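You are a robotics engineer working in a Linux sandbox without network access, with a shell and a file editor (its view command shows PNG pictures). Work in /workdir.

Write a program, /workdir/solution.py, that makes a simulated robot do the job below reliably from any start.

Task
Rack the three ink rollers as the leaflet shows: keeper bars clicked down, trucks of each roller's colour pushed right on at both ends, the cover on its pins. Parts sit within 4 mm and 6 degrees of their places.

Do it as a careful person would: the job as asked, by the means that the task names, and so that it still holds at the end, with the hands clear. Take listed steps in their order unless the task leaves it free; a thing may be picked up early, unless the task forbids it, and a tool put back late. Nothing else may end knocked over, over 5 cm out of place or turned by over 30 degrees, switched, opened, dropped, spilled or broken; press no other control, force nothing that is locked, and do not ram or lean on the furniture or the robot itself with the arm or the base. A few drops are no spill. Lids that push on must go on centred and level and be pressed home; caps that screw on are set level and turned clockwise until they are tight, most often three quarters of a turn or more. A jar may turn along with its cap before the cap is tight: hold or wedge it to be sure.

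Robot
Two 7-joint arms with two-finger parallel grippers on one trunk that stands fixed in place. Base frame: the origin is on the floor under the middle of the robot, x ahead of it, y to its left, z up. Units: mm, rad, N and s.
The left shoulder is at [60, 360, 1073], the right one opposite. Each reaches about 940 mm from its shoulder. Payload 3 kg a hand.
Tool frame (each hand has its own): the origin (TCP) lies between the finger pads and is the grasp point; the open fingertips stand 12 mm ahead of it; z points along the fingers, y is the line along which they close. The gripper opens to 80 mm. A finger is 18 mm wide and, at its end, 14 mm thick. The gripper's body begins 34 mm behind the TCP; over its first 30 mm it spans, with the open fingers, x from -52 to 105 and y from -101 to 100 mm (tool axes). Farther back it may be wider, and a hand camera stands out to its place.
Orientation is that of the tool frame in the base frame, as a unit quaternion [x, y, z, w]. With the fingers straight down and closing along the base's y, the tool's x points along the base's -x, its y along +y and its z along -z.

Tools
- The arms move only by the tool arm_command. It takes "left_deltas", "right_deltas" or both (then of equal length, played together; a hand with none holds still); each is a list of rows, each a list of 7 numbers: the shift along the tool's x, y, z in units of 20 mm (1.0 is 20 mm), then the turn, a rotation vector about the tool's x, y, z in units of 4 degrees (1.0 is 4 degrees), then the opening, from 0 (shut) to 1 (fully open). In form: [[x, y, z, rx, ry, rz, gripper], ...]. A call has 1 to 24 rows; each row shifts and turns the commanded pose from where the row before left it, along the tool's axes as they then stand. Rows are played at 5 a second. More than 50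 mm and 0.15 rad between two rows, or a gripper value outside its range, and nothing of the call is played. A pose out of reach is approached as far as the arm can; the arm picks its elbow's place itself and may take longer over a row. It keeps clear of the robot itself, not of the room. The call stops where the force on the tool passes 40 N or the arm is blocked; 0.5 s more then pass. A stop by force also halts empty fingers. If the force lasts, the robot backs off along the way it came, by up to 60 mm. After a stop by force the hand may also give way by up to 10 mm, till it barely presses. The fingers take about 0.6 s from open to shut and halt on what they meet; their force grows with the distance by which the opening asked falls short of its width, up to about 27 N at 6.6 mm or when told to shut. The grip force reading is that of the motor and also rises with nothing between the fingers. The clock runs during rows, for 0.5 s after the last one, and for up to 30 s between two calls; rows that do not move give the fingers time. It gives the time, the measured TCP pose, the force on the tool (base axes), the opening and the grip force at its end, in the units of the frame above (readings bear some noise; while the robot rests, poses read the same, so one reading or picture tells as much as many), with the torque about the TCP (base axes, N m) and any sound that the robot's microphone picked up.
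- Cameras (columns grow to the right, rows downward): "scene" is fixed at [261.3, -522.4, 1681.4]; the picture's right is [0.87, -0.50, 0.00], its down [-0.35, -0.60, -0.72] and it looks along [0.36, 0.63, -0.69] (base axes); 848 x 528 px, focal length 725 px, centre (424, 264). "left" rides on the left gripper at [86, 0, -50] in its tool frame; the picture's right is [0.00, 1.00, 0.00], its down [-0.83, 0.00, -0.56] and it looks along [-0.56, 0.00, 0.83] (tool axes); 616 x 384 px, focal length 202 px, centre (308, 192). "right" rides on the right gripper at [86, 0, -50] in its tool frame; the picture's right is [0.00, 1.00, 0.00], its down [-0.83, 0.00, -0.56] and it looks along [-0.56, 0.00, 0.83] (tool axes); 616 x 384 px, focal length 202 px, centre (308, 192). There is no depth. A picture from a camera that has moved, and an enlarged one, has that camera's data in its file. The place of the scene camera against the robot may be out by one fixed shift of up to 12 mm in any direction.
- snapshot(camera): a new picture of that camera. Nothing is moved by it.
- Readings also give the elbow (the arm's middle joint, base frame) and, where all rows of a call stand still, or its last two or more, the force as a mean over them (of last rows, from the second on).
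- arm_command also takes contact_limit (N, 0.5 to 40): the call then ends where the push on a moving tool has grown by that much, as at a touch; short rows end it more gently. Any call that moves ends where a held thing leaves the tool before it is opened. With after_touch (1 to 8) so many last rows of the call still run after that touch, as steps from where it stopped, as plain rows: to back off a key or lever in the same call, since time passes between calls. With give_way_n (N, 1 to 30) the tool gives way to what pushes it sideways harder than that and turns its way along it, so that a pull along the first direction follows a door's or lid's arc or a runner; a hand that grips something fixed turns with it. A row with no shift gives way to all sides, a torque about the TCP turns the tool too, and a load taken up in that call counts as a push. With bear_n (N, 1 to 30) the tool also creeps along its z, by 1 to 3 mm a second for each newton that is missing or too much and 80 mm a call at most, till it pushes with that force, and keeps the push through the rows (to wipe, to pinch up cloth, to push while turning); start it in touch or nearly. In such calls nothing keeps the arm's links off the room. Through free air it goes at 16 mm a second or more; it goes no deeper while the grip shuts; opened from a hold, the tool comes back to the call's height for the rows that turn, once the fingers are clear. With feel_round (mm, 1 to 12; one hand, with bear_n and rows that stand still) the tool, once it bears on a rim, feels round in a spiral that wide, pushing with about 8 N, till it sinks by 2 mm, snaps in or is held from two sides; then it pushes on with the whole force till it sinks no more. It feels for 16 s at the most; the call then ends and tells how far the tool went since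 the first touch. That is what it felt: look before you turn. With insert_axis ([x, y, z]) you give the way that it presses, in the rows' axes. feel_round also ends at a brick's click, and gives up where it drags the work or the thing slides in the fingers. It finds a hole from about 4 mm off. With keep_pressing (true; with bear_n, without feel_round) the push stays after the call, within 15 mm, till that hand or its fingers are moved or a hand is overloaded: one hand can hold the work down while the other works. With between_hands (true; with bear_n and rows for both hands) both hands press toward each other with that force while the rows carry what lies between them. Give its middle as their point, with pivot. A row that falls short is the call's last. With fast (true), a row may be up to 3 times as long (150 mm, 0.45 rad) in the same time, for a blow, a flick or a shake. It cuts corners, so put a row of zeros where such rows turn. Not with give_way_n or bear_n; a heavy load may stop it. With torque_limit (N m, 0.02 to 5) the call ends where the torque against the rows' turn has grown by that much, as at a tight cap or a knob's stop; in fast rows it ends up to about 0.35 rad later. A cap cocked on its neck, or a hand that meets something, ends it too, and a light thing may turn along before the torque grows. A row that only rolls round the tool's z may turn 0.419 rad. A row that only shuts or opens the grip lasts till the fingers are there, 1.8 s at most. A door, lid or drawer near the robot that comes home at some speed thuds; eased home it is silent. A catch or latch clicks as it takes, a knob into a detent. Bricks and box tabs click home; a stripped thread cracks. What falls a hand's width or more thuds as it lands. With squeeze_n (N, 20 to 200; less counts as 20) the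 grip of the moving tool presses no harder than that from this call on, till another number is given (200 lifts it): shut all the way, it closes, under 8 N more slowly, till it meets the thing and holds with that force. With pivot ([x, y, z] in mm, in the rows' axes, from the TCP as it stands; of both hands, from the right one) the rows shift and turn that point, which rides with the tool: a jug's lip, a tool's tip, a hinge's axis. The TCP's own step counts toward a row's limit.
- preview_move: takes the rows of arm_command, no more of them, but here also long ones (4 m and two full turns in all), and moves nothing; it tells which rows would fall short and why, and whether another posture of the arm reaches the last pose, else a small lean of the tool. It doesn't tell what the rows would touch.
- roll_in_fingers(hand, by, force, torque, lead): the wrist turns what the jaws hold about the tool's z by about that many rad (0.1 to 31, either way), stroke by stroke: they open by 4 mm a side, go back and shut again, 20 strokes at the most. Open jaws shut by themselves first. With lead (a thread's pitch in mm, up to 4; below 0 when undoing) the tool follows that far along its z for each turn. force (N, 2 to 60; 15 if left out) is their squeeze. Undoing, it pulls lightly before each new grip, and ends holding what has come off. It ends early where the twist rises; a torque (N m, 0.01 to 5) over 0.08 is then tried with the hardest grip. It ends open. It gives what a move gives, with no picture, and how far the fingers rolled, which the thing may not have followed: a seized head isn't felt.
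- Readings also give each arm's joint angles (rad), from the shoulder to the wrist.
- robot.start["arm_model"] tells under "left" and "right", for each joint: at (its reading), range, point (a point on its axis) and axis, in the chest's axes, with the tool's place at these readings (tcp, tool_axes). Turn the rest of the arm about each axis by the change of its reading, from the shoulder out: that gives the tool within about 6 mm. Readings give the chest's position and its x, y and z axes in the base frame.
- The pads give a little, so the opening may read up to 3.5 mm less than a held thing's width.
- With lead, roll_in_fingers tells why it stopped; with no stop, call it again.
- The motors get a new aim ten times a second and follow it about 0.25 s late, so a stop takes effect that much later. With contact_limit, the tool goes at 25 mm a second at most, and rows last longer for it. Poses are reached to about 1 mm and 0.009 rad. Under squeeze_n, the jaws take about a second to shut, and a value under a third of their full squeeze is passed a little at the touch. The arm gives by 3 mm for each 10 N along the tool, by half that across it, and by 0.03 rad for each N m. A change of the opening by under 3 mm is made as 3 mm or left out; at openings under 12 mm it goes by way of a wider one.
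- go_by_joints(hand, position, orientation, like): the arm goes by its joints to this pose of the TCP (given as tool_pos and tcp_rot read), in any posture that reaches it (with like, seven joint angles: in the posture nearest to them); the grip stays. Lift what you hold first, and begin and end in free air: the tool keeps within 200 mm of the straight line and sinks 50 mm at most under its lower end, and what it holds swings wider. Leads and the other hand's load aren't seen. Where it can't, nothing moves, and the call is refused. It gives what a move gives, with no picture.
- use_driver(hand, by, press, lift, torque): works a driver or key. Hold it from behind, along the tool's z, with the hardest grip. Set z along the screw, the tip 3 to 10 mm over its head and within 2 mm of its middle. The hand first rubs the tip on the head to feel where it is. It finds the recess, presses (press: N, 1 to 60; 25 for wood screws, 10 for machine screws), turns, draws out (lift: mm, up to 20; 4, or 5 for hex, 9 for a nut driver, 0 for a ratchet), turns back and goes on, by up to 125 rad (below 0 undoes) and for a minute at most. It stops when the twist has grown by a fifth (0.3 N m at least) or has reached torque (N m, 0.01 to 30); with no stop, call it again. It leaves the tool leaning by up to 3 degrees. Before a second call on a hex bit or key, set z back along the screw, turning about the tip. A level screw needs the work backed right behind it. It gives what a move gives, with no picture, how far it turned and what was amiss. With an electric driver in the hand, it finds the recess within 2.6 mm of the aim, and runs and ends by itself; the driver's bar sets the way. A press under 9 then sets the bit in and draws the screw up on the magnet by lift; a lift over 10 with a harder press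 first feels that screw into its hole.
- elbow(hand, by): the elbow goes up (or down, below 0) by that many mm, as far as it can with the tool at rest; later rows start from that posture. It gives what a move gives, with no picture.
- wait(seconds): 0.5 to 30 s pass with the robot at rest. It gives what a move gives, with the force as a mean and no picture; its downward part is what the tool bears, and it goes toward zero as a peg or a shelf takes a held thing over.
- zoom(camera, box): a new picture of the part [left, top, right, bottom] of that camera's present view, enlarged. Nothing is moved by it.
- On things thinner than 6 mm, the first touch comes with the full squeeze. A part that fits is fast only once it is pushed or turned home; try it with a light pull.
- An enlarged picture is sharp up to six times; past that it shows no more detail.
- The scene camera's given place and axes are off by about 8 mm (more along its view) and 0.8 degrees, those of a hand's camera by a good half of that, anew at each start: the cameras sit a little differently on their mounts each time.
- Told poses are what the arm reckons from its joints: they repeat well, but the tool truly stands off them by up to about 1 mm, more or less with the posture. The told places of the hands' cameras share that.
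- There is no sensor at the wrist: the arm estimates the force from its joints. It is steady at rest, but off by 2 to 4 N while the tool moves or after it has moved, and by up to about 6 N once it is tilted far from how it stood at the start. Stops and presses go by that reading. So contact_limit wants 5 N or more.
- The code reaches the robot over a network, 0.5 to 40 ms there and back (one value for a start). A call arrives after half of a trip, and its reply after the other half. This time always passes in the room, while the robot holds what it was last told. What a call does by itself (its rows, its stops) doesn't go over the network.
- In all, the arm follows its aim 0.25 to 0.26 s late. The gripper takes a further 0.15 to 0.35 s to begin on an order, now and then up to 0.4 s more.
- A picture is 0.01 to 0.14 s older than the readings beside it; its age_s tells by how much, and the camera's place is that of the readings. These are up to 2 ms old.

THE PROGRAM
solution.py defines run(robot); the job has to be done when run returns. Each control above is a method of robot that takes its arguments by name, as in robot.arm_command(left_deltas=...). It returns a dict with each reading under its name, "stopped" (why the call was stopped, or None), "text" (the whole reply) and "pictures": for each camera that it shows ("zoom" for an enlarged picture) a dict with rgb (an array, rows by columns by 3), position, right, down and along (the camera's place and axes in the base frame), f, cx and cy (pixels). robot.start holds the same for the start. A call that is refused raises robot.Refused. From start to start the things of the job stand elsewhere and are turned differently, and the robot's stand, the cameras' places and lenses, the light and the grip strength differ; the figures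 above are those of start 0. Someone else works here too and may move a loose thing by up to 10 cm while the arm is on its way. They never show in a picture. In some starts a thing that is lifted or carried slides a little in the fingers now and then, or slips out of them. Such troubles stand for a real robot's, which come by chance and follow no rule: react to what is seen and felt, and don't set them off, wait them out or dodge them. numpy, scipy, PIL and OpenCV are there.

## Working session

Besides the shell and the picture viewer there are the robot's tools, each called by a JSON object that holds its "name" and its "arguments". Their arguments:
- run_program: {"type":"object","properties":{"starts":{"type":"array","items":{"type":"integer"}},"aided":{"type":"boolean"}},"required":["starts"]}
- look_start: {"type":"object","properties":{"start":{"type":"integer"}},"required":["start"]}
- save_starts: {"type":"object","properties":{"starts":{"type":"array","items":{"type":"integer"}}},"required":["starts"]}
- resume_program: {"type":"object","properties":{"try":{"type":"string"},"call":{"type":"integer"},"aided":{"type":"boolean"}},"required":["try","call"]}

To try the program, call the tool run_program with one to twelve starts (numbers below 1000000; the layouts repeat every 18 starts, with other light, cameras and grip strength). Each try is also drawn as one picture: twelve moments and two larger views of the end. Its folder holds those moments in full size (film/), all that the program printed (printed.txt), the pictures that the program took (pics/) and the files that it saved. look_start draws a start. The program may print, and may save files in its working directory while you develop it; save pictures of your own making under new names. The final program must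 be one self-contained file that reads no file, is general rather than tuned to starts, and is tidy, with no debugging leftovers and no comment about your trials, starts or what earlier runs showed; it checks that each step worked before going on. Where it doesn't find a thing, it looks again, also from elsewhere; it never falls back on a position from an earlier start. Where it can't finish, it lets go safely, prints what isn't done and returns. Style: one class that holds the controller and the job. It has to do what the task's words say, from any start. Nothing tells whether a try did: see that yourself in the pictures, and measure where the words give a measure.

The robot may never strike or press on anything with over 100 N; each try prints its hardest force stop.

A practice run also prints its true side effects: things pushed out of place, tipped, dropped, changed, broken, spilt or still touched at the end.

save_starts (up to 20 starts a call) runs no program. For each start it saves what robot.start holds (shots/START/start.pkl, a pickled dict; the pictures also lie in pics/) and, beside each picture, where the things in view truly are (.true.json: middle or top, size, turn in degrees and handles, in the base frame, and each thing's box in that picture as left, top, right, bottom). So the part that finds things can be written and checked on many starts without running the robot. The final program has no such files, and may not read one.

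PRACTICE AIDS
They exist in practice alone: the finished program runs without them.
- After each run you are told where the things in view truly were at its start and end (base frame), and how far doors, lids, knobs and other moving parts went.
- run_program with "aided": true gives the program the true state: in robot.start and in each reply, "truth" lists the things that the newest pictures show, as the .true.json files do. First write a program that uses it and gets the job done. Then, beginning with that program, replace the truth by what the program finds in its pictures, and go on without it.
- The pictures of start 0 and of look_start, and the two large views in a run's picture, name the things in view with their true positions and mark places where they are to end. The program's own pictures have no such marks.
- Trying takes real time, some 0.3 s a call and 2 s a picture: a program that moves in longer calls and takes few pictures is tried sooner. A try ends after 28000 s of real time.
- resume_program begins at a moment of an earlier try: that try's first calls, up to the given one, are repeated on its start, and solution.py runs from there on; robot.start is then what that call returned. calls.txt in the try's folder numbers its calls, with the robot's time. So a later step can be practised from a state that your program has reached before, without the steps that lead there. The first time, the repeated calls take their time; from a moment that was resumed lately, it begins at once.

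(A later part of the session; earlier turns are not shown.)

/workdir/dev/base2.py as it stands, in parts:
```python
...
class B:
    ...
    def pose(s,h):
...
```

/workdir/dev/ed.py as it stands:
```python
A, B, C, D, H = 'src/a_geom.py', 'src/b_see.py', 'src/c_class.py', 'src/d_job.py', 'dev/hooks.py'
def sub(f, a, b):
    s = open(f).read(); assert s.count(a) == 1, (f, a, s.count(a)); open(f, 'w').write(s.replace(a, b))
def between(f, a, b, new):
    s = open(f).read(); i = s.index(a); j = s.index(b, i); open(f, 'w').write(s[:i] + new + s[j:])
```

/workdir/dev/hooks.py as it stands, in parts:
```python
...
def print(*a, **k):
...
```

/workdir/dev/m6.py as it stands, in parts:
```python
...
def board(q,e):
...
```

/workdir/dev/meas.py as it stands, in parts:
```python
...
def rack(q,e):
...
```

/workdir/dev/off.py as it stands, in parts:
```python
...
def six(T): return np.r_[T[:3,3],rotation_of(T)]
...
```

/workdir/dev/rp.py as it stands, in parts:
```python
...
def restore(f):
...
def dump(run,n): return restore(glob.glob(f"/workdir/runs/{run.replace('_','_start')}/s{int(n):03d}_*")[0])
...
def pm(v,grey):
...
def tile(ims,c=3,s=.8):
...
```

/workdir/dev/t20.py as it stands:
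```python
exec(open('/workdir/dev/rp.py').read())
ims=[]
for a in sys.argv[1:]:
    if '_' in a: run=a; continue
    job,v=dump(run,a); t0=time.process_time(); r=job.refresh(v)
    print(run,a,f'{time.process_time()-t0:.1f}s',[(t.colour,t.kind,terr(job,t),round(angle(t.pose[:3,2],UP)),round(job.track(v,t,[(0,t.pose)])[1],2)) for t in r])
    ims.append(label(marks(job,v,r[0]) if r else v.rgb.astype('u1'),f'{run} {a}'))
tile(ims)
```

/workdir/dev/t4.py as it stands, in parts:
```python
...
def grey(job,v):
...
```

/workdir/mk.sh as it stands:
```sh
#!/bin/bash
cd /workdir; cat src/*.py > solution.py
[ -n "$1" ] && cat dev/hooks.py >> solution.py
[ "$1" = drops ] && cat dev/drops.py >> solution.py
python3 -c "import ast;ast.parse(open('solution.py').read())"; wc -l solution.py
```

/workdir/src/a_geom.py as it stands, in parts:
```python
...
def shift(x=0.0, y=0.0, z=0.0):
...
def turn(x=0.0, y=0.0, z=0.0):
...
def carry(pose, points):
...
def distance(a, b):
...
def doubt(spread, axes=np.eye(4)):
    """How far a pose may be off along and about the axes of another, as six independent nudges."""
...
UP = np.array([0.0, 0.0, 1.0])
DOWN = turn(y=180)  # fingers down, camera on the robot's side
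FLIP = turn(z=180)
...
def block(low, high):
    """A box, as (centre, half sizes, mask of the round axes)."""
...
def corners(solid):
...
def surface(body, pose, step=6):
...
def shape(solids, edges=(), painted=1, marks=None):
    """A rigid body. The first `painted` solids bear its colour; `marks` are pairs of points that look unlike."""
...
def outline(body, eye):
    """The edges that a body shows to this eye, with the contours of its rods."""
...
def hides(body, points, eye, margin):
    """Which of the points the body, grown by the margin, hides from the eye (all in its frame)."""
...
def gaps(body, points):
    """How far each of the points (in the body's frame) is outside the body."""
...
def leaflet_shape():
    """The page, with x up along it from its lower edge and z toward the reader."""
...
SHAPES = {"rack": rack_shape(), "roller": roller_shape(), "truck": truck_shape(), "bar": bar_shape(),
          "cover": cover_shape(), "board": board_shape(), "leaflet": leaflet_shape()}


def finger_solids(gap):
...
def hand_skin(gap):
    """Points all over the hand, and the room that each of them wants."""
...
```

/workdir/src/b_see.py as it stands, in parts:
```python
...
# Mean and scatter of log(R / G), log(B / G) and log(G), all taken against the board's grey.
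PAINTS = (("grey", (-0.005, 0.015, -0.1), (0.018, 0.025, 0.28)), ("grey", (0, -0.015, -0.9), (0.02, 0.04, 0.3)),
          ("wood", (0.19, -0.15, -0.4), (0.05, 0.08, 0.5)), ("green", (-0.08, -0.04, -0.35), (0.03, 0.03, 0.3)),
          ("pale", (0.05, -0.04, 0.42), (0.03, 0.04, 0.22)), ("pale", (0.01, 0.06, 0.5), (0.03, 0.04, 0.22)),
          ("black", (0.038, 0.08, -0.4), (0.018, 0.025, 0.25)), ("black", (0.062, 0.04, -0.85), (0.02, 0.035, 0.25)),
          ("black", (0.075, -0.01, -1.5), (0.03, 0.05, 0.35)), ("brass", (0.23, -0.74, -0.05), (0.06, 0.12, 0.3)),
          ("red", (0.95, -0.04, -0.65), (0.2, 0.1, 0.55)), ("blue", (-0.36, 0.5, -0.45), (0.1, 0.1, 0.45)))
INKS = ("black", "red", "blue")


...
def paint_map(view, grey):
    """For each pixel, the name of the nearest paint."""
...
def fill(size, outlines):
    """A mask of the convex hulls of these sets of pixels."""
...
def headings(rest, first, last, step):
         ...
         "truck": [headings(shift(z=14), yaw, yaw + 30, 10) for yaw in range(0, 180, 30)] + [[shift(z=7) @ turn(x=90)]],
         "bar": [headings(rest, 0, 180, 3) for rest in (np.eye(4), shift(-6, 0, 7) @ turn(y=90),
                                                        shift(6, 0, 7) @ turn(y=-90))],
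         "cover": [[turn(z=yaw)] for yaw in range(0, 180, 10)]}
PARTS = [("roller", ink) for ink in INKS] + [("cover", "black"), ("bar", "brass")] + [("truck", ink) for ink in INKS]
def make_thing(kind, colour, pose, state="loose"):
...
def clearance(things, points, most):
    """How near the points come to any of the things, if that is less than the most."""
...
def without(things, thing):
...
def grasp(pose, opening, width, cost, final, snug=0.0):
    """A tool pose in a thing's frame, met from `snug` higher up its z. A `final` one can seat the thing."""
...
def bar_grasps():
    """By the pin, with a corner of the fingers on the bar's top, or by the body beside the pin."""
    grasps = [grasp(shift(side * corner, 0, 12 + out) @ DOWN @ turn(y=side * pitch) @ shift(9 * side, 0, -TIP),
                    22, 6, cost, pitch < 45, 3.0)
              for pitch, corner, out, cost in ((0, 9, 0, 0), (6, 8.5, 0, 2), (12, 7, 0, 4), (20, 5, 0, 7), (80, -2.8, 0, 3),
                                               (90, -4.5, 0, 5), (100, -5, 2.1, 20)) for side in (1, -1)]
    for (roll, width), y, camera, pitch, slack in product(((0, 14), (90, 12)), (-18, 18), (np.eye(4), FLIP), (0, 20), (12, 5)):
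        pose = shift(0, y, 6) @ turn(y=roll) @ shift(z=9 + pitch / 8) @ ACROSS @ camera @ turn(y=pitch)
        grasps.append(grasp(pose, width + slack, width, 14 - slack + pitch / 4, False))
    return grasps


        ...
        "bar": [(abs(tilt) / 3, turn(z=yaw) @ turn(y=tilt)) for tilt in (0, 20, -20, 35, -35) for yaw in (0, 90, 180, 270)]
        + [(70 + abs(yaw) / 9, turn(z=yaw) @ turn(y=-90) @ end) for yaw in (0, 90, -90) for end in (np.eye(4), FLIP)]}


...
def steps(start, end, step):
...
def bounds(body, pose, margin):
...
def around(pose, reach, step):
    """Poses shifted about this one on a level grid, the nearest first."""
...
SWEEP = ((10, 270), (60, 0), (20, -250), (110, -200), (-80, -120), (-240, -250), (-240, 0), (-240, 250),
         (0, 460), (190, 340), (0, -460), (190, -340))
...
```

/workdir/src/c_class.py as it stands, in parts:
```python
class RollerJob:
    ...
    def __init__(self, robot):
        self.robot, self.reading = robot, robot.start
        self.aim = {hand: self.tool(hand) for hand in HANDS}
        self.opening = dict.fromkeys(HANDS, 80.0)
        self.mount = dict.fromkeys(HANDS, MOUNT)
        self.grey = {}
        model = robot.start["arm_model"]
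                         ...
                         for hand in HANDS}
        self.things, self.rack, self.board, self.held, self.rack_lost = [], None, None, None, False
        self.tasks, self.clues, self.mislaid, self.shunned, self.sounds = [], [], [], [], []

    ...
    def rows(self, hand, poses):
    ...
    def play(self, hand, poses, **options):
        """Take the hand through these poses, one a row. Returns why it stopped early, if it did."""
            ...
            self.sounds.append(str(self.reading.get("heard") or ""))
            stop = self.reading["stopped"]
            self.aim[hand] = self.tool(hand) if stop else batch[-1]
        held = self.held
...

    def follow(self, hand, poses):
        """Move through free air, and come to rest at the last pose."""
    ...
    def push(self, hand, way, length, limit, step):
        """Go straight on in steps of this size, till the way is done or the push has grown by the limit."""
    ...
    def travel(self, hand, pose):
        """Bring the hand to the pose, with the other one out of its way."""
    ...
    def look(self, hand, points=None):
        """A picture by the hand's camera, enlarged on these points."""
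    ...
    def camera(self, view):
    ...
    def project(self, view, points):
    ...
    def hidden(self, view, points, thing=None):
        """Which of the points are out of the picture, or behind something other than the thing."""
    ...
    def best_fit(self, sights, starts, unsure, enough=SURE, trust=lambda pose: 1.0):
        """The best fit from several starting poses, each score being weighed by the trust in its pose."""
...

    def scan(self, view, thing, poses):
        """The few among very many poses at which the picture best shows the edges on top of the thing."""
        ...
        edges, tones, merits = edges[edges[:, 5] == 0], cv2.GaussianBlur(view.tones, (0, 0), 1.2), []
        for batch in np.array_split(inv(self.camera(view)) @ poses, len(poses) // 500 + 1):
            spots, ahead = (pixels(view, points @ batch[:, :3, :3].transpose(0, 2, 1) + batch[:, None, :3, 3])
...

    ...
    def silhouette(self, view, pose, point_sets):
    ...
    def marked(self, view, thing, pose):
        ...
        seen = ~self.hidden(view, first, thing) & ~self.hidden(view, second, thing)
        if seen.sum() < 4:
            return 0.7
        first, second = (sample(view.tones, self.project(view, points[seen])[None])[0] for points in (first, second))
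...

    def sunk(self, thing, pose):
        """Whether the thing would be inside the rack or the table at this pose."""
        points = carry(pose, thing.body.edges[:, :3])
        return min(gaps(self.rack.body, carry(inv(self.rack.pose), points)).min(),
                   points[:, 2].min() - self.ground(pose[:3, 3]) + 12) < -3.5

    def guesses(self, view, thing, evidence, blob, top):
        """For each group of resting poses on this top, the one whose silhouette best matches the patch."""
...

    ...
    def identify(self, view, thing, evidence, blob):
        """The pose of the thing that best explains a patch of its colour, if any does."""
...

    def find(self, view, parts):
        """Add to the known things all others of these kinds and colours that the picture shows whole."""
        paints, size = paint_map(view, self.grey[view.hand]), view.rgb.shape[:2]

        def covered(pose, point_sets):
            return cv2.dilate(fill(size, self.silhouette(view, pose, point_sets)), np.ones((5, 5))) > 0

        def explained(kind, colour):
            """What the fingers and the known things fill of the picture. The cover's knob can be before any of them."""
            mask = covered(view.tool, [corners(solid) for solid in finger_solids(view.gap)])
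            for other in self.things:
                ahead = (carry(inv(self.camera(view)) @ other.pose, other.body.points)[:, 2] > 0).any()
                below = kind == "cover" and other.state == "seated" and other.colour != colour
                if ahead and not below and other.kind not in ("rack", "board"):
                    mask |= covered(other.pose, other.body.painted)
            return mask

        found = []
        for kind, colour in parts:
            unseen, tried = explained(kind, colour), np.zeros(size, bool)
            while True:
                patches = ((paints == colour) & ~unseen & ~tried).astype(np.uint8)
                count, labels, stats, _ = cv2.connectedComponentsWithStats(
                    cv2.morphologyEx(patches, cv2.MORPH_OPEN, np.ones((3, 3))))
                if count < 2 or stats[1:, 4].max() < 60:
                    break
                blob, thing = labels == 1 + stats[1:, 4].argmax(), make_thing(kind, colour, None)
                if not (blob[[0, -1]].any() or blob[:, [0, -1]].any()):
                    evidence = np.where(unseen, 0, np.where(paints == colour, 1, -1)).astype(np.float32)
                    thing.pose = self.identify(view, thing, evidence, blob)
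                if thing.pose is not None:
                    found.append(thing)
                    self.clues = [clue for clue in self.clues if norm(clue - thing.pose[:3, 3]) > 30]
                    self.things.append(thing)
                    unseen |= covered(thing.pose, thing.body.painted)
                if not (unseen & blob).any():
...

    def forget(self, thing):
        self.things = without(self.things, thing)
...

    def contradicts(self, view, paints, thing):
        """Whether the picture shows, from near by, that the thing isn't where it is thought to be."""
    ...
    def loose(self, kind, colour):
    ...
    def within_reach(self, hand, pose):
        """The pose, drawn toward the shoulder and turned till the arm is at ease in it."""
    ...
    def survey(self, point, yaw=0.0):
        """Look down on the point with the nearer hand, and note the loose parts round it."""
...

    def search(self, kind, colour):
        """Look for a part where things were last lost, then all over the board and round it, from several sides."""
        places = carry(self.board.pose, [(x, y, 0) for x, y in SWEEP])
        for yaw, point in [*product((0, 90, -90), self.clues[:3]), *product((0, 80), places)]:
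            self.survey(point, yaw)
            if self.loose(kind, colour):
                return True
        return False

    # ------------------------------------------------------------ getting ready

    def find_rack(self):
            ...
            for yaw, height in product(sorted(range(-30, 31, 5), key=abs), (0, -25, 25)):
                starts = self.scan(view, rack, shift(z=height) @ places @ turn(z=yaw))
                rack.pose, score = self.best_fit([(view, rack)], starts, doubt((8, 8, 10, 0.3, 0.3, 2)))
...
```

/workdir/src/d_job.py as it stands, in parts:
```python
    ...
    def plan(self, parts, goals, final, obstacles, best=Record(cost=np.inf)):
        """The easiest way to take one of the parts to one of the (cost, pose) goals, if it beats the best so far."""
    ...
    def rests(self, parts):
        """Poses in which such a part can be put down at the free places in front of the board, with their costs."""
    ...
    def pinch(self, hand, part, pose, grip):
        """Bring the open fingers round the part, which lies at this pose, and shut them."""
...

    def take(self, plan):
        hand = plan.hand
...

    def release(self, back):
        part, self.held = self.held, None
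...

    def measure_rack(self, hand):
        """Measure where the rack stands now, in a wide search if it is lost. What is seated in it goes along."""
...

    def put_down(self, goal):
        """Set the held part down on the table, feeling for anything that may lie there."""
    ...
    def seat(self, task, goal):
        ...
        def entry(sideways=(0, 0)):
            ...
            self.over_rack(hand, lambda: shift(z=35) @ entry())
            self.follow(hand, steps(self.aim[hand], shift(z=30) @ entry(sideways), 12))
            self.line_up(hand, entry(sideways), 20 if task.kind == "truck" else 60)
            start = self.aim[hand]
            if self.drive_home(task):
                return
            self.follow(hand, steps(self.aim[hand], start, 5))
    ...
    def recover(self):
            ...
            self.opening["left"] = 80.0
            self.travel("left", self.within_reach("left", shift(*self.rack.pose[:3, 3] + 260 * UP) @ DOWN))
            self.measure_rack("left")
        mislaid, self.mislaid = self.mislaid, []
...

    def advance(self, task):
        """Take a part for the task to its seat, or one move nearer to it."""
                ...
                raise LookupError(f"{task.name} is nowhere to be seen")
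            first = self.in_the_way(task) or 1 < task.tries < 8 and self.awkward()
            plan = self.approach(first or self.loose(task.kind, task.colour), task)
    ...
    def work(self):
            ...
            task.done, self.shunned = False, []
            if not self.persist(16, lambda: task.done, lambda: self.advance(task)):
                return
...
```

View /workdir/tmp/a.png

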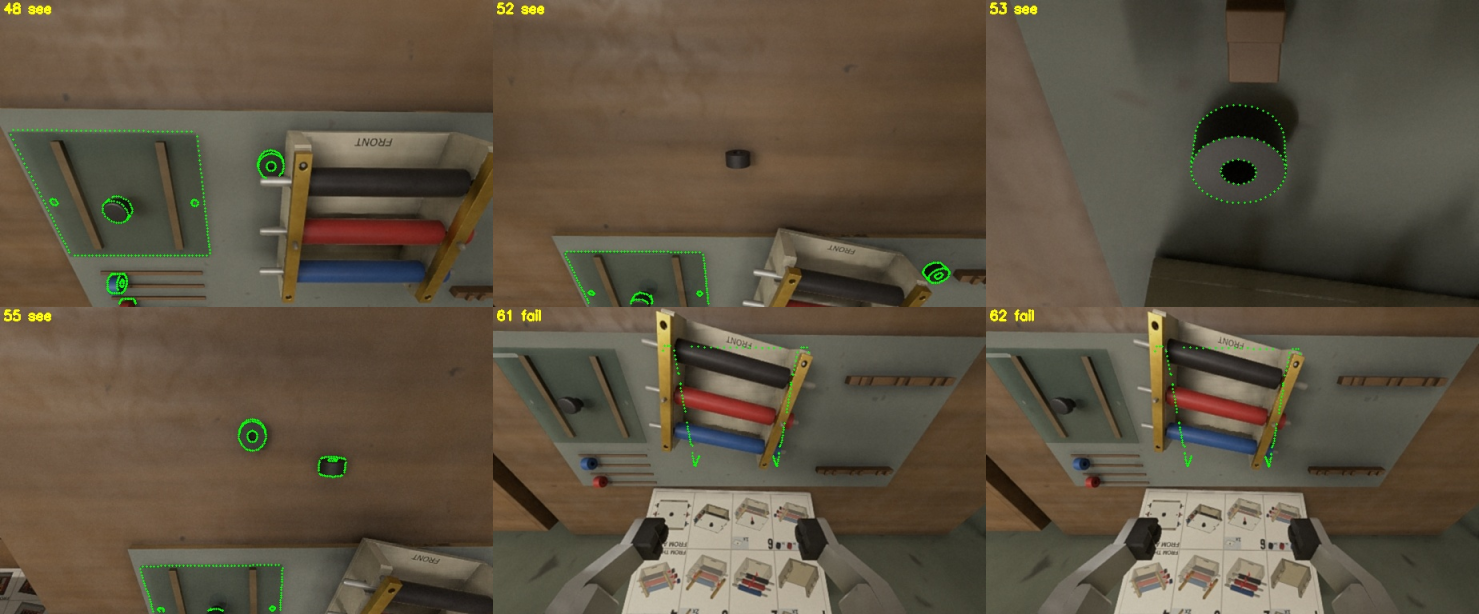

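```bash
cd /workdir && export OMP_NUM_THREADS=1; cat > tmp/q.py <<'EOF'
exec(open('/workdir/dev/rp.py').read())
import collections
ims=[]; rows=[]
for d in sorted(glob.glob('runs/02[469]_*')+glob.glob('runs/030_*')):
    for f in sorted(glob.glob(d+'/s*_see.pkl')):
        job,v=restore(f)
        for x in getattr(job,'truth',[]):
            if x['name']=='black roller truck' and x['centre'][2]<757:
                c=np.array(x['centre']); 
                if job.hidden(v,c[None]+[[0,0,0]],None)[0] and not any(t.kind=='truck' and norm(t.pose[:3,3]-c)<10 for t in job.things): continue
                u=job.project(v,c); dep=(carry(inv(job.camera(v)),c))[2]
                if dep<30 or (u<30).any() or (u>v.limits-30).any(): continue
                r=6*v.f/dep; yy,xx=np.mgrid[:v.rgb.shape[0],:v.rgb.shape[1]]; rr=np.hypot(xx-u[0],yy-u[1])
                L=np.log((cv2.GaussianBlur(v.rgb,(0,0),1.3)+4)/(job.grey[v.hand]+4)); T=np.dstack([L[...,0]-L[...,1],L[...,2]-L[...,1],L[...,1]])
                p=paint_map(v,job.grey[v.hand]); m=rr<r*1.2; o=(rr>r*3.2)&(rr<r*5)
                sh=np.mean(p[m]=='black'); rows.append((f,sh,T[m],T[o],np.mean(p[o]=='black')))
                if sh<.8 or rows[-1][4]>.1: print(f[5:32],v.hand,round(sh,2),round(rows[-1][4],2),np.median(T[m][p[m]!='black'],0) if sh<1 else '',np.median(T[o],0),np.percentile(T[o][:,2],3).round(2)); ims+=[v.rgb.astype('u1'),pm(v,job.grey[v.hand])]
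print(len(rows)); pickle.dump(rows,open('tmp/bt.pkl','wb')); tile(ims[:16],4,.6)
EOF
python3 tmp/q.py
```

```text
024_start91/s025_see.pkl left 0.63 0.0 [ 0.16 -0.06 -1.41] [ 0.21 -0.19 -0.25] -0.55
024_start93/s027_see.pkl left 0.37 0.0 [ 0.19 -0.25 -1.84] [ 0.17 -0.1  -0.17] -1.21
024_start93/s030_see.pkl left 0.38 0.0 [ 0.19 -0.25 -1.78] [ 0.17 -0.1  -0.17] -1.07
024_start96/s043_see.pkl right 0.71 0.0 [ 0.17 -0.06 -1.4 ] [ 0.23 -0.22 -0.24] -0.58
024_start97/s031_see.pkl left 0.36 0.0 [ 0.18 -0.1  -1.59] [ 0.22 -0.21 -0.39] -0.7
024_start98/s027_see.pkl left 0.52 0.0 [ 0.18 -0.06 -1.5 ] [ 0.22 -0.21 -0.42] -0.68
026_start123/s033_see.pkl left 0.39 0.0 [ 0.2  -0.25 -1.91] [ 0.18 -0.12 -0.26] -1.18
026_start123/s037_see.pkl left 0.67 0.0 [ 0.16 -0.11 -1.27] [ 0.19 -0.14 -0.49] -0.61
026_start123/s038_see.pkl left 0.58 0.0 [ 0.17 -0.08 -1.55] [ 0.22 -0.21 -0.46] -0.77
026_start123/s054_see.pkl right 0.75 0.0 [ 0.17 -0.14 -1.52] [ 0.18 -0.15 -0.54] -0.62
026_start123/s059_see.pkl right 0.71 0.0 [ 0.14 -0.07 -0.83] [ 0.18 -0.13 -0.13] -0.32
026_start123/s063_see.pkl left 0.74 0.0 [ 0.2  -0.21 -1.72] [ 0.19 -0.13 -0.57] -0.73
026_start125/s036_see.pkl left 0.35 0.0 [ 0.19 -0.11 -1.72] [ 0.22 -0.2  -0.52] -0.81
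026_start125/s039_see.pkl left 0.37 0.0 [ 0.2  -0.11 -1.7 ] [ 0.22 -0.2  -0.5 ] -0.84
026_start97/s050_see.pkl left 0.4 0.0 [ 0.17 -0.09 -1.5 ] [ 0.22 -0.21 -0.33] -0.6
026_start97/s071_see.pkl right 0.71 0.0 [ 0.16 -0.07 -1.22] [ 0.18 -0.13 -0.15] -0.53
026_start97/s072_see.pkl left 0.77 0.0 [ 0.18 -0.11 -1.45] [ 0.19 -0.14 -0.52] -0.79
029_start120/s058_see.pkl right 0.8 0.0 [ 0.18 -0.03 -1.42] [ 0.23 -0.23 -0.39] -0.57
029_start122/s033_see.pkl left 0.38 0.0 [ 0.17 -0.11 -1.4 ] [ 0.22 -0.2  -0.3 ] -0.53
029_start122/s037_see.pkl left 0.35 0.0 [ 0.18 -0.08 -1.41] [ 0.22 -0.21 -0.31] -0.51
029_start122/s055_see.pkl left 0.68 0.0 [ 0.16 -0.09 -1.06] [ 0.19 -0.13 -0.32] -0.45
029_start122/s056_see.pkl right 0.64 0.0 [ 0.16 -0.07 -1.37] [ 0.22 -0.23 -0.31] -0.58
029_start122/s059_see.pkl right 0.58 0.0 [ 0.16 -0.08 -1.44] [ 0.22 -0.24 -0.32] -0.68
029_start125/s037_see.pkl left 0.32 0.0 [ 0.2  -0.12 -1.82] [ 0.23 -0.2  -0.61] -0.89
030_start128/s050_see.pkl left 0.58 0.0 [ 0.19 -0.16 -1.56] [ 0.19 -0.16 -0.6 ] -0.8
030_start128/s051_see.pkl right 0.65 0.0 [ 0.17 -0.07 -1.51] [ 0.22 -0.23 -0.33] -0.63
030_start129/s026_see.pkl left 0.29 0.0 [ 0.2  -0.16 -1.5 ] [ 0.16 -0.09 -0.09] -0.54
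030_start129/s032_see.pkl left 0.38 0.0 [ 0.21 -0.27 -1.83] [ 0.17 -0.1  -0.23] -1.17
030_start129/s035_see.pkl left 0.72 0.0 [ 0.17 -0.11 -1.16] [ 0.19 -0.14 -0.33] -0.52
030_start129/s037_see.pkl left 0.78 0.0 [ 0.18 -0.15 -1.22] [ 0.19 -0.14 -0.35] -0.55
030_start129/s038_see.pkl left 0.69 0.0 [ 0.16 -0.09 -1.13] [ 0.2  -0.14 -0.3 ] -0.37
030_start130/s032_see.pkl left 0.8 0.0 [ 0.16 -0.06 -1.28] [ 0.2  -0.15 -0.29] -0.42
030_start130/s033_see.pkl left 0.57 0.0 [ 0.18 -0.1  -1.47] [ 0.21 -0.17 -0.5 ] -1.01
030_start130/s035_see.pkl left 0.55 0.0 [ 0.17 -0.06 -1.4 ] [ 0.23 -0.23 -0.39] -0.66
030_start130/s037_see.pkl right 0.71 0.0 [ 0.2  -0.15 -1.57] [ 0.22 -0.21 -0.41] -0.88
030_start130/s038_see.pkl left 0.64 0.0 [ 0.17 -0.06 -1.52] [ 0.23 -0.22 -0.46] -0.76
79
```

View /workdir/tmp/a.png

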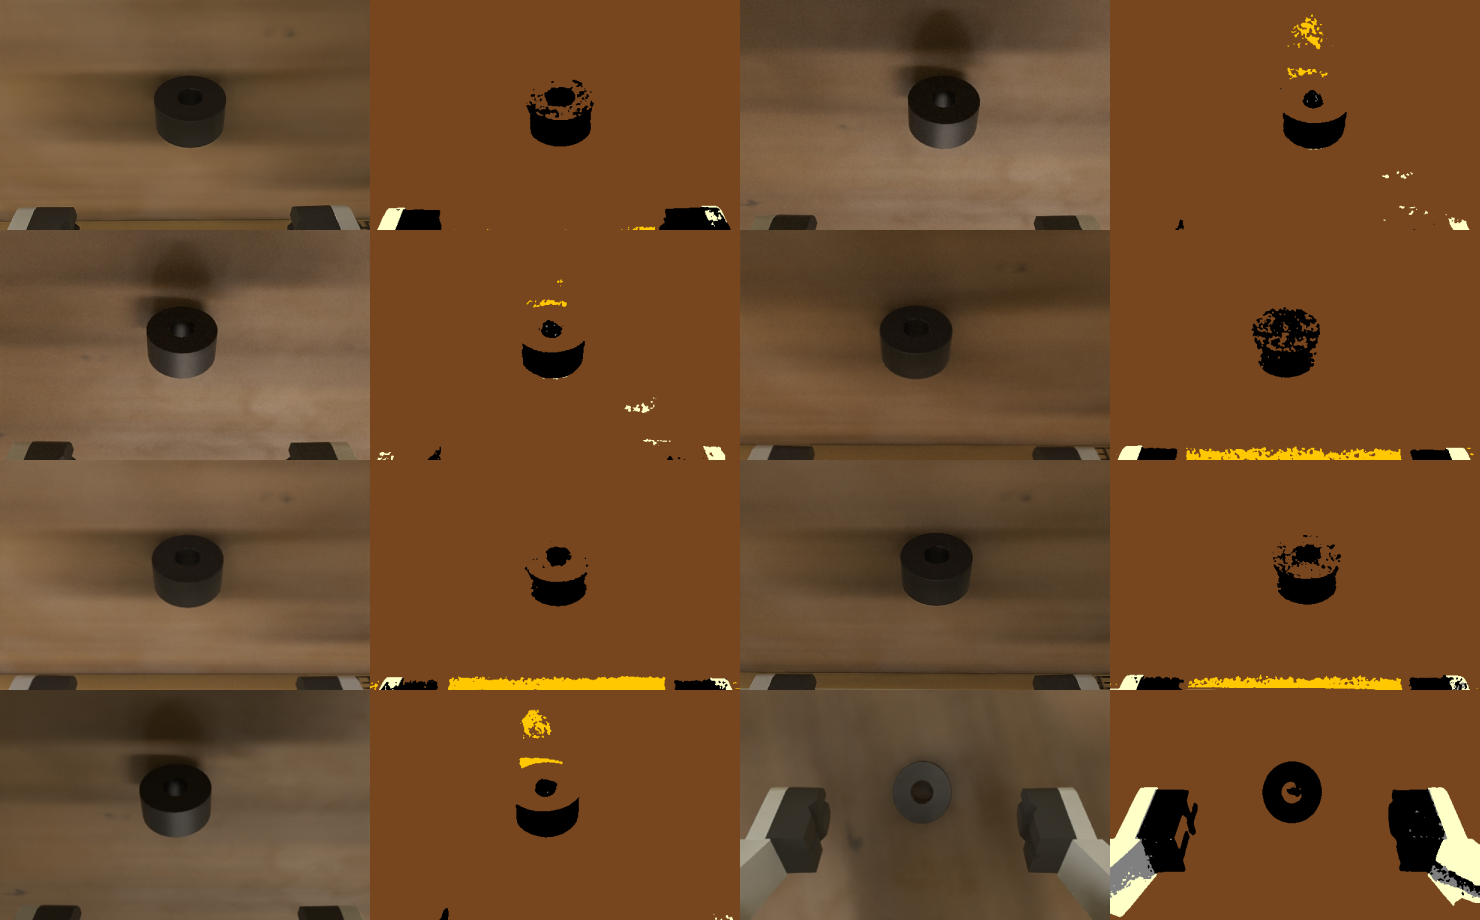

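```bash
cd /workdir && export OMP_NUM_THREADS=1; cat > tmp/e.py <<'EOF'
exec(open('dev/ed.py').read())
between(B, 'PAINTS = (', 'INKS =', '''PAINTS = (("grey", (-0.005, 0.015, -0.1), (0.018, 0.025, 0.28)), ("grey", (0, -0.015, -0.9), (0.02, 0.04, 0.3)),
          ("wood", (0.19, -0.15, -0.4), (0.05, 0.08, 0.5)), ("wood", (0.27, -0.38, -1.2), (0.05, 0.08, 0.3)),
          ("pale", (0.05, -0.04, 0.42), (0.03, 0.04, 0.22)), ("pale", (0.01, 0.06, 0.5), (0.03, 0.04, 0.22)),
          ("black", (0.038, 0.08, -0.4), (0.018, 0.025, 0.25)), ("black", (0.062, 0.04, -0.85), (0.02, 0.035, 0.25)),
          ("black", (0.075, -0.01, -1.5), (0.03, 0.05, 0.35)), ("black", (0.17, -0.09, -1.65), (0.035, 0.07, 0.27)),
          ("green", (-0.08, -0.04, -0.35), (0.03, 0.03, 0.3)), ("brass", (0.23, -0.74, -0.05), (0.06, 0.12, 0.3)),
          ("red", (0.95, -0.04, -0.65), (0.2, 0.1, 0.55)), ("blue", (-0.36, 0.5, -0.45), (0.1, 0.1, 0.45)))
''')
# masks
between(C, "    def find(self, view, parts):", "    def forget(", '''    def find(self, view, parts):
        """Add to the known things all others of these kinds and colours that the picture shows whole."""
        paints, size, found = paint_map(view, self.grey[view.hand]), view.rgb.shape[:2], []
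        fingers = [corners(solid) for solid in finger_solids(view.gap)]

        def filled(things):
            """The pixels that the fingers and these things fill."""
            outlines = self.silhouette(view, view.tool, fingers)
            for thing in things:
                ahead = carry(inv(self.camera(view)) @ thing.pose, thing.body.points)[:, 2] > 0
                if ahead.any() and thing.kind not in ("rack", "board"):
                    outlines += self.silhouette(view, thing.pose, thing.body.painted)
            return cv2.dilate(fill(size, outlines), np.ones((5, 5))) > 0

        for kind, colour in parts:
            untried = np.ones(size, bool)
            while True:
                unexplained = (paints == colour) & ~filled(t for t in self.things if t.colour in (colour, "pale"))
                count, labels, stats, _ = cv2.connectedComponentsWithStats(
                    cv2.morphologyEx((unexplained & untried).astype(np.uint8), cv2.MORPH_OPEN, np.ones((3, 3))))
                if count < 2 or stats[1:, 4].max() < 60:
                    break
                blob, thing = labels == 1 + stats[1:, 4].argmax(), make_thing(kind, colour, None)
                if not (blob[[0, -1]].any() or blob[:, [0, -1]].any()):
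                    evidence = np.where(unexplained, 1, filled(self.things) - 1.0).astype(np.float32)
                    thing.pose = self.identify(view, thing, evidence, blob)
                if thing.pose is not None:
                    found.append(thing)
                    self.things.append(thing)
                    self.clues = [clue for clue in self.clues if norm(clue - thing.pose[:3, 3]) > 30]
                if thing.pose is None or not (filled([thing]) & blob).any():
                    untried &= ~blob
        return found

''')
# upside-down bars
between(B, '         "bar": [headings(rest, 0, 180, 3)', '         "cover": [[turn', '''         "bar": [headings(shift(z=height) @ turn(y=roll) @ shift(z=-6), 0, 180, 3)
                 for roll, height in ((0, 6), (90, 7), (-90, 7), (180, 6))],
''')
sub(B, '''    for (roll, width), y, camera, pitch, slack in product(((0, 14), (90, 12)), (-18, 18), (np.eye(4), FLIP), (0, 20), (12, 5)):
''', '''    for roll, y, camera, pitch, slack in product((0, 90, 180), (-18, 18), (np.eye(4), FLIP), (0, 20), (12, 5)):
        width = 12 if roll == 90 else 14
''')
sub(B, '''for yaw in (0, 90, -90) for end in (np.eye(4), FLIP)]}''', '''for yaw in (0, 90, -90) for end in (np.eye(4), FLIP)]
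        + [(140, turn(z=yaw) @ turn(y=180)) for yaw in (90, 270)]}''')
sub(C, "        if seen.sum() < 4:\n", "        if seen.sum() < 4 or pose[2, 2] < -0.5:\n")
between(C, "    def sunk(", "    def guesses(", '''    def sunk(self, thing, pose):
        """Whether the thing would be inside the rack, the board or the table at this pose."""
        points = carry(pose, thing.body.edges[:, :3])
        return clearance([self.rack], points, 0) < -3.5 or gaps(GROUND, carry(inv(self.board.pose), points)).min() < -5

''')
sub(A, '''"leaflet": leaflet_shape()}
''', '''"leaflet": leaflet_shape()}
GROUND = shape([block((-155, -390, -100), (155, 390, 0)), block((-1000, -1000, -100), (1000, 1000, -12))])
''')
# rack scan
between(C, "    def scan(self", "        for batch in np.array_split", '''    def scan(self, view, poses):
        """The few among very many poses at which the picture best shows the top of the rack, with what is in it."""
        bodies = [(SHAPES["rack"], np.eye(4))] + [(task.thing.body, task.seat) for task in self.tasks if task.thing]
        outlines = [(outline(body, 1e4 * UP), seat) for body, seat in bodies]
        edges = np.vstack([np.c_[carry(seat, own[:, :3]), own[:, 3:] @ seat[:3, :3].T] for own, seat in outlines])
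        for body, seat in bodies:
            edges = edges[~hides(body, carry(inv(seat), edges[:, :3]), 1e4 * UP, -0.35) & (edges[:, 5] == 0)]
        tones, merits = cv2.GaussianBlur(view.tones, (0, 0), 1.2), []
''')
sub(C, "self.scan(view, rack, shift(z=height)", "self.scan(view, shift(z=height)")
sub(C, "self.rack_lost = [], None, None, None, False", "self.rack_lost = [], None, None, None, 0")
between(D, "    def measure_rack(", "    def put_down(", '''    def move_rack(self, pose):
        self.rack.pose = pose
        for task in self.tasks:
            if task.thing:
                task.thing.pose = pose @ task.seat

    def measure_rack(self, hand):
        """Measure where the rack stands now, in a wide search if it is lost. Returns how far it has moved."""
        before, (reach, yaws) = self.rack.pose, (120, range(-24, 25, 3)) if self.rack_lost else (12, (0, -4, 4))
        view = self.look(hand, bounds(self.rack.body, before, reach + 12))
        starts = [pose @ turn(z=yaw) for pose in around(before, (reach, reach), 6) for yaw in yaws]
        if self.rack_lost:
            starts = self.scan(view, np.array(starts))
            self.move_rack(starts[0])
        pose, score = self.best_fit([(view, self.rack)], starts, doubt((3, 3, 0.7, 0.05, 0.05, 1.5)), 0.55)
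        self.rack_lost = self.rack_lost + 1 if score < 0.42 else 0
        self.move_rack(before if self.rack_lost else pose)
        if self.rack_lost:
            raise RuntimeError("the rack isn't where it was")
        return distance(pose, before)

''')
sub(D, '''            self.travel("left", self.within_reach("left", shift(*self.rack.pose[:3, 3] + 260 * UP) @ DOWN))
''', '''            above = self.rack.pose @ shift(z=240) @ turn(z=-45 * ((self.rack_lost - 1) % 4)) @ DOWN
            self.travel("left", self.within_reach("left", above))
''')
# way out
between(D, "    def take(self, plan):", "    def release(", '''    def way_out(self):
        """The least level shift after which the held part and the hand can go straight up."""
        part, others = self.held, without(self.things, self.held)
        points = np.vstack([surface(part.body, part.pose), carry(self.aim[part.hand], hand_skin(part.width)[0][::3])])
        contact = clearance(others, points, 0) - 1
        for aside in (pose[:3, 3] for pose in around(np.eye(4), (48, 48), 8)):
            path = np.vstack([np.linspace(0 * aside, aside, 6), aside + np.outer(range(4, 80, 4), UP)])
            if all(clearance(others, points + step + 2 * UP, 0) > contact for step in path):
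                return aside
        return np.zeros(3)

    def take(self, plan):
        """Pinch the part and lift it, drawing it out first from under whatever is above it."""
        hand = plan.hand
        self.pinch(hand, plan.part, plan.start, plan.grasp)
        aside = self.way_out()
        for move in (2 * UP, aside, 23 * UP) if aside.any() else (25 * UP,):
            if self.push(hand, move / norm(move), norm(move), 18, 5):
                self.release(0)
                raise RuntimeError(f"the {plan.part.kind} is caught on something")

''')
# guarded descent
sub(D, '''            self.follow(hand, steps(self.aim[hand], shift(z=30) @ entry(sideways), 12))
''', '''            self.follow(hand, steps(self.aim[hand], shift(z=30) @ entry(sideways), 12))
            if self.push(hand, -UP, 30, 12, 5):
                self.clues.insert(0, part.pose[:3, 3])
                raise RuntimeError(f"something lies in the way of {task.name}")
''')
# pops, and the first task that isn't done
sub(C, '''            stop = self.reading["stopped"]
''', '''            if "pop" in self.sounds[-1]:
                self.unseat("bar")
            stop = self.reading["stopped"]
''')
sub(C, "    def contradicts(", '''    def unseat(self, kind):
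        """Count the seated parts of this kind as loose again, so that they are pushed home once more."""
        for task in self.tasks:
            if task.kind == kind and task.thing:
                task.thing.state, task.thing, task.done = "loose", None, False

    def contradicts(''')
between(D, "    def advance(self, task):", "            first = self.in_the_way", '''    def advance(self):
        """Take a part for the first open task to its seat, or one move nearer to it."""
        task = next(task for task in self.tasks if not task.done)
        task.tries += 1
        if not task.thing:
            if not self.loose(task.kind, task.colour) or task.tries in (2, 6):
                self.search(task.kind, task.colour)
            if not self.loose(task.kind, task.colour):
                raise LookupError(f"{task.name} is nowhere to be seen")
''')
sub(D, "lambda: self.advance(task)):", "self.advance):")
between(C, "    def search(self", "    # ------------------------------------------------------------ getting ready", '''    def search(self, kind, colour):
        """Look for a missing part where things were last lost, then all over the board and round it."""
        places, missing = carry(self.board.pose, [(x, y, 0) for x, y in SWEEP]), self.missing(kind, colour)
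        for yaw, point in [*product((0, 90, -90), self.clues[:3]), *product((0, 80), places)]:
            if 0 < missing <= self.missing(kind, colour):
                self.survey(point, yaw)

''')
EOF
python3 tmp/e.py; ./mk.sh; python3 dev/t20.py 030_127 19 20 21 28 29 30 32 030_128 51 52;  cat > tmp/q.py <<'EOF'
exec(open('/workdir/dev/rp.py').read())
job,v=dump('030_128',61); job.look=lambda *a:v; job.rack_lost=1; t0=time.time()
bf=job.best_fit
def b(*a,**k): r=bf(*a,**k); print('score',r[1]); return r
job.best_fit=b
try: print(job.measure_rack('left'),six(job.rack.pose),time.time()-t0)
except RuntimeError as e: print(e)
job,v=dump('030_128',49); p=job.loose('truck','black')[0]; pl=job.plan([p],job.rests([p]),False,job.things); p.hand=pl.hand; p.width=pl.grasp.width; job.held=p; job.aim[p.hand]=pl.start@pl.grasp.pose; t0=time.time(); print(job.way_out(),time.time()-t0)
EOF
python3 tmp/q.py
```

```text
1722 solution.py
030_127 19 5.3s [('brass', 'bar', array([-0.35,  0.49,  0.41]), 0, np.float64(0.86))]
030_127 20 11.8s [('brass', 'bar', array([-0.59,  0.38, -0.31]), 1, np.float64(0.9))]
030_127 21 5.1s [('brass', 'bar', array([-0.05,  0.36,  0.09]), 0, np.float64(0.86))]
030_127 28 9.5s [('brass', 'bar', array([0.2 , 0.58, 0.45]), 0, np.float64(0.85)), ('brass', 'bar', array([ 0.79,  1.01, -0.33]), 151, np.float64(0.7))]
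030_127 29 6.0s [('brass', 'bar', array([ 0.1 ,  0.66, -0.27]), 0, np.float64(0.85))]
030_127 30 5.1s [('brass', 'bar', array([0.89, 0.75, 0.05]), 0, np.float64(0.77))]
030_127 32 4.9s [('brass', 'bar', array([-0.89,  0.47, -0.19]), 0, np.float64(0.82))]
030_128 51 0.2s []
030_128 52 0.6s [('black', 'truck', array([ 0.88, -1.47,  0.37]), 1, np.float64(0.77)), ('black', 'truck', array([-0.31, -1.9 ,  0.14]), 90, np.float64(0.88))]
score 0.4429904530795876
22.364627198560303 [635.7  194.34 752.49  -0.06  -0.05 -12.25] 3.987297296524048
[-16. -16.   0.] 0.2953979969024658
```

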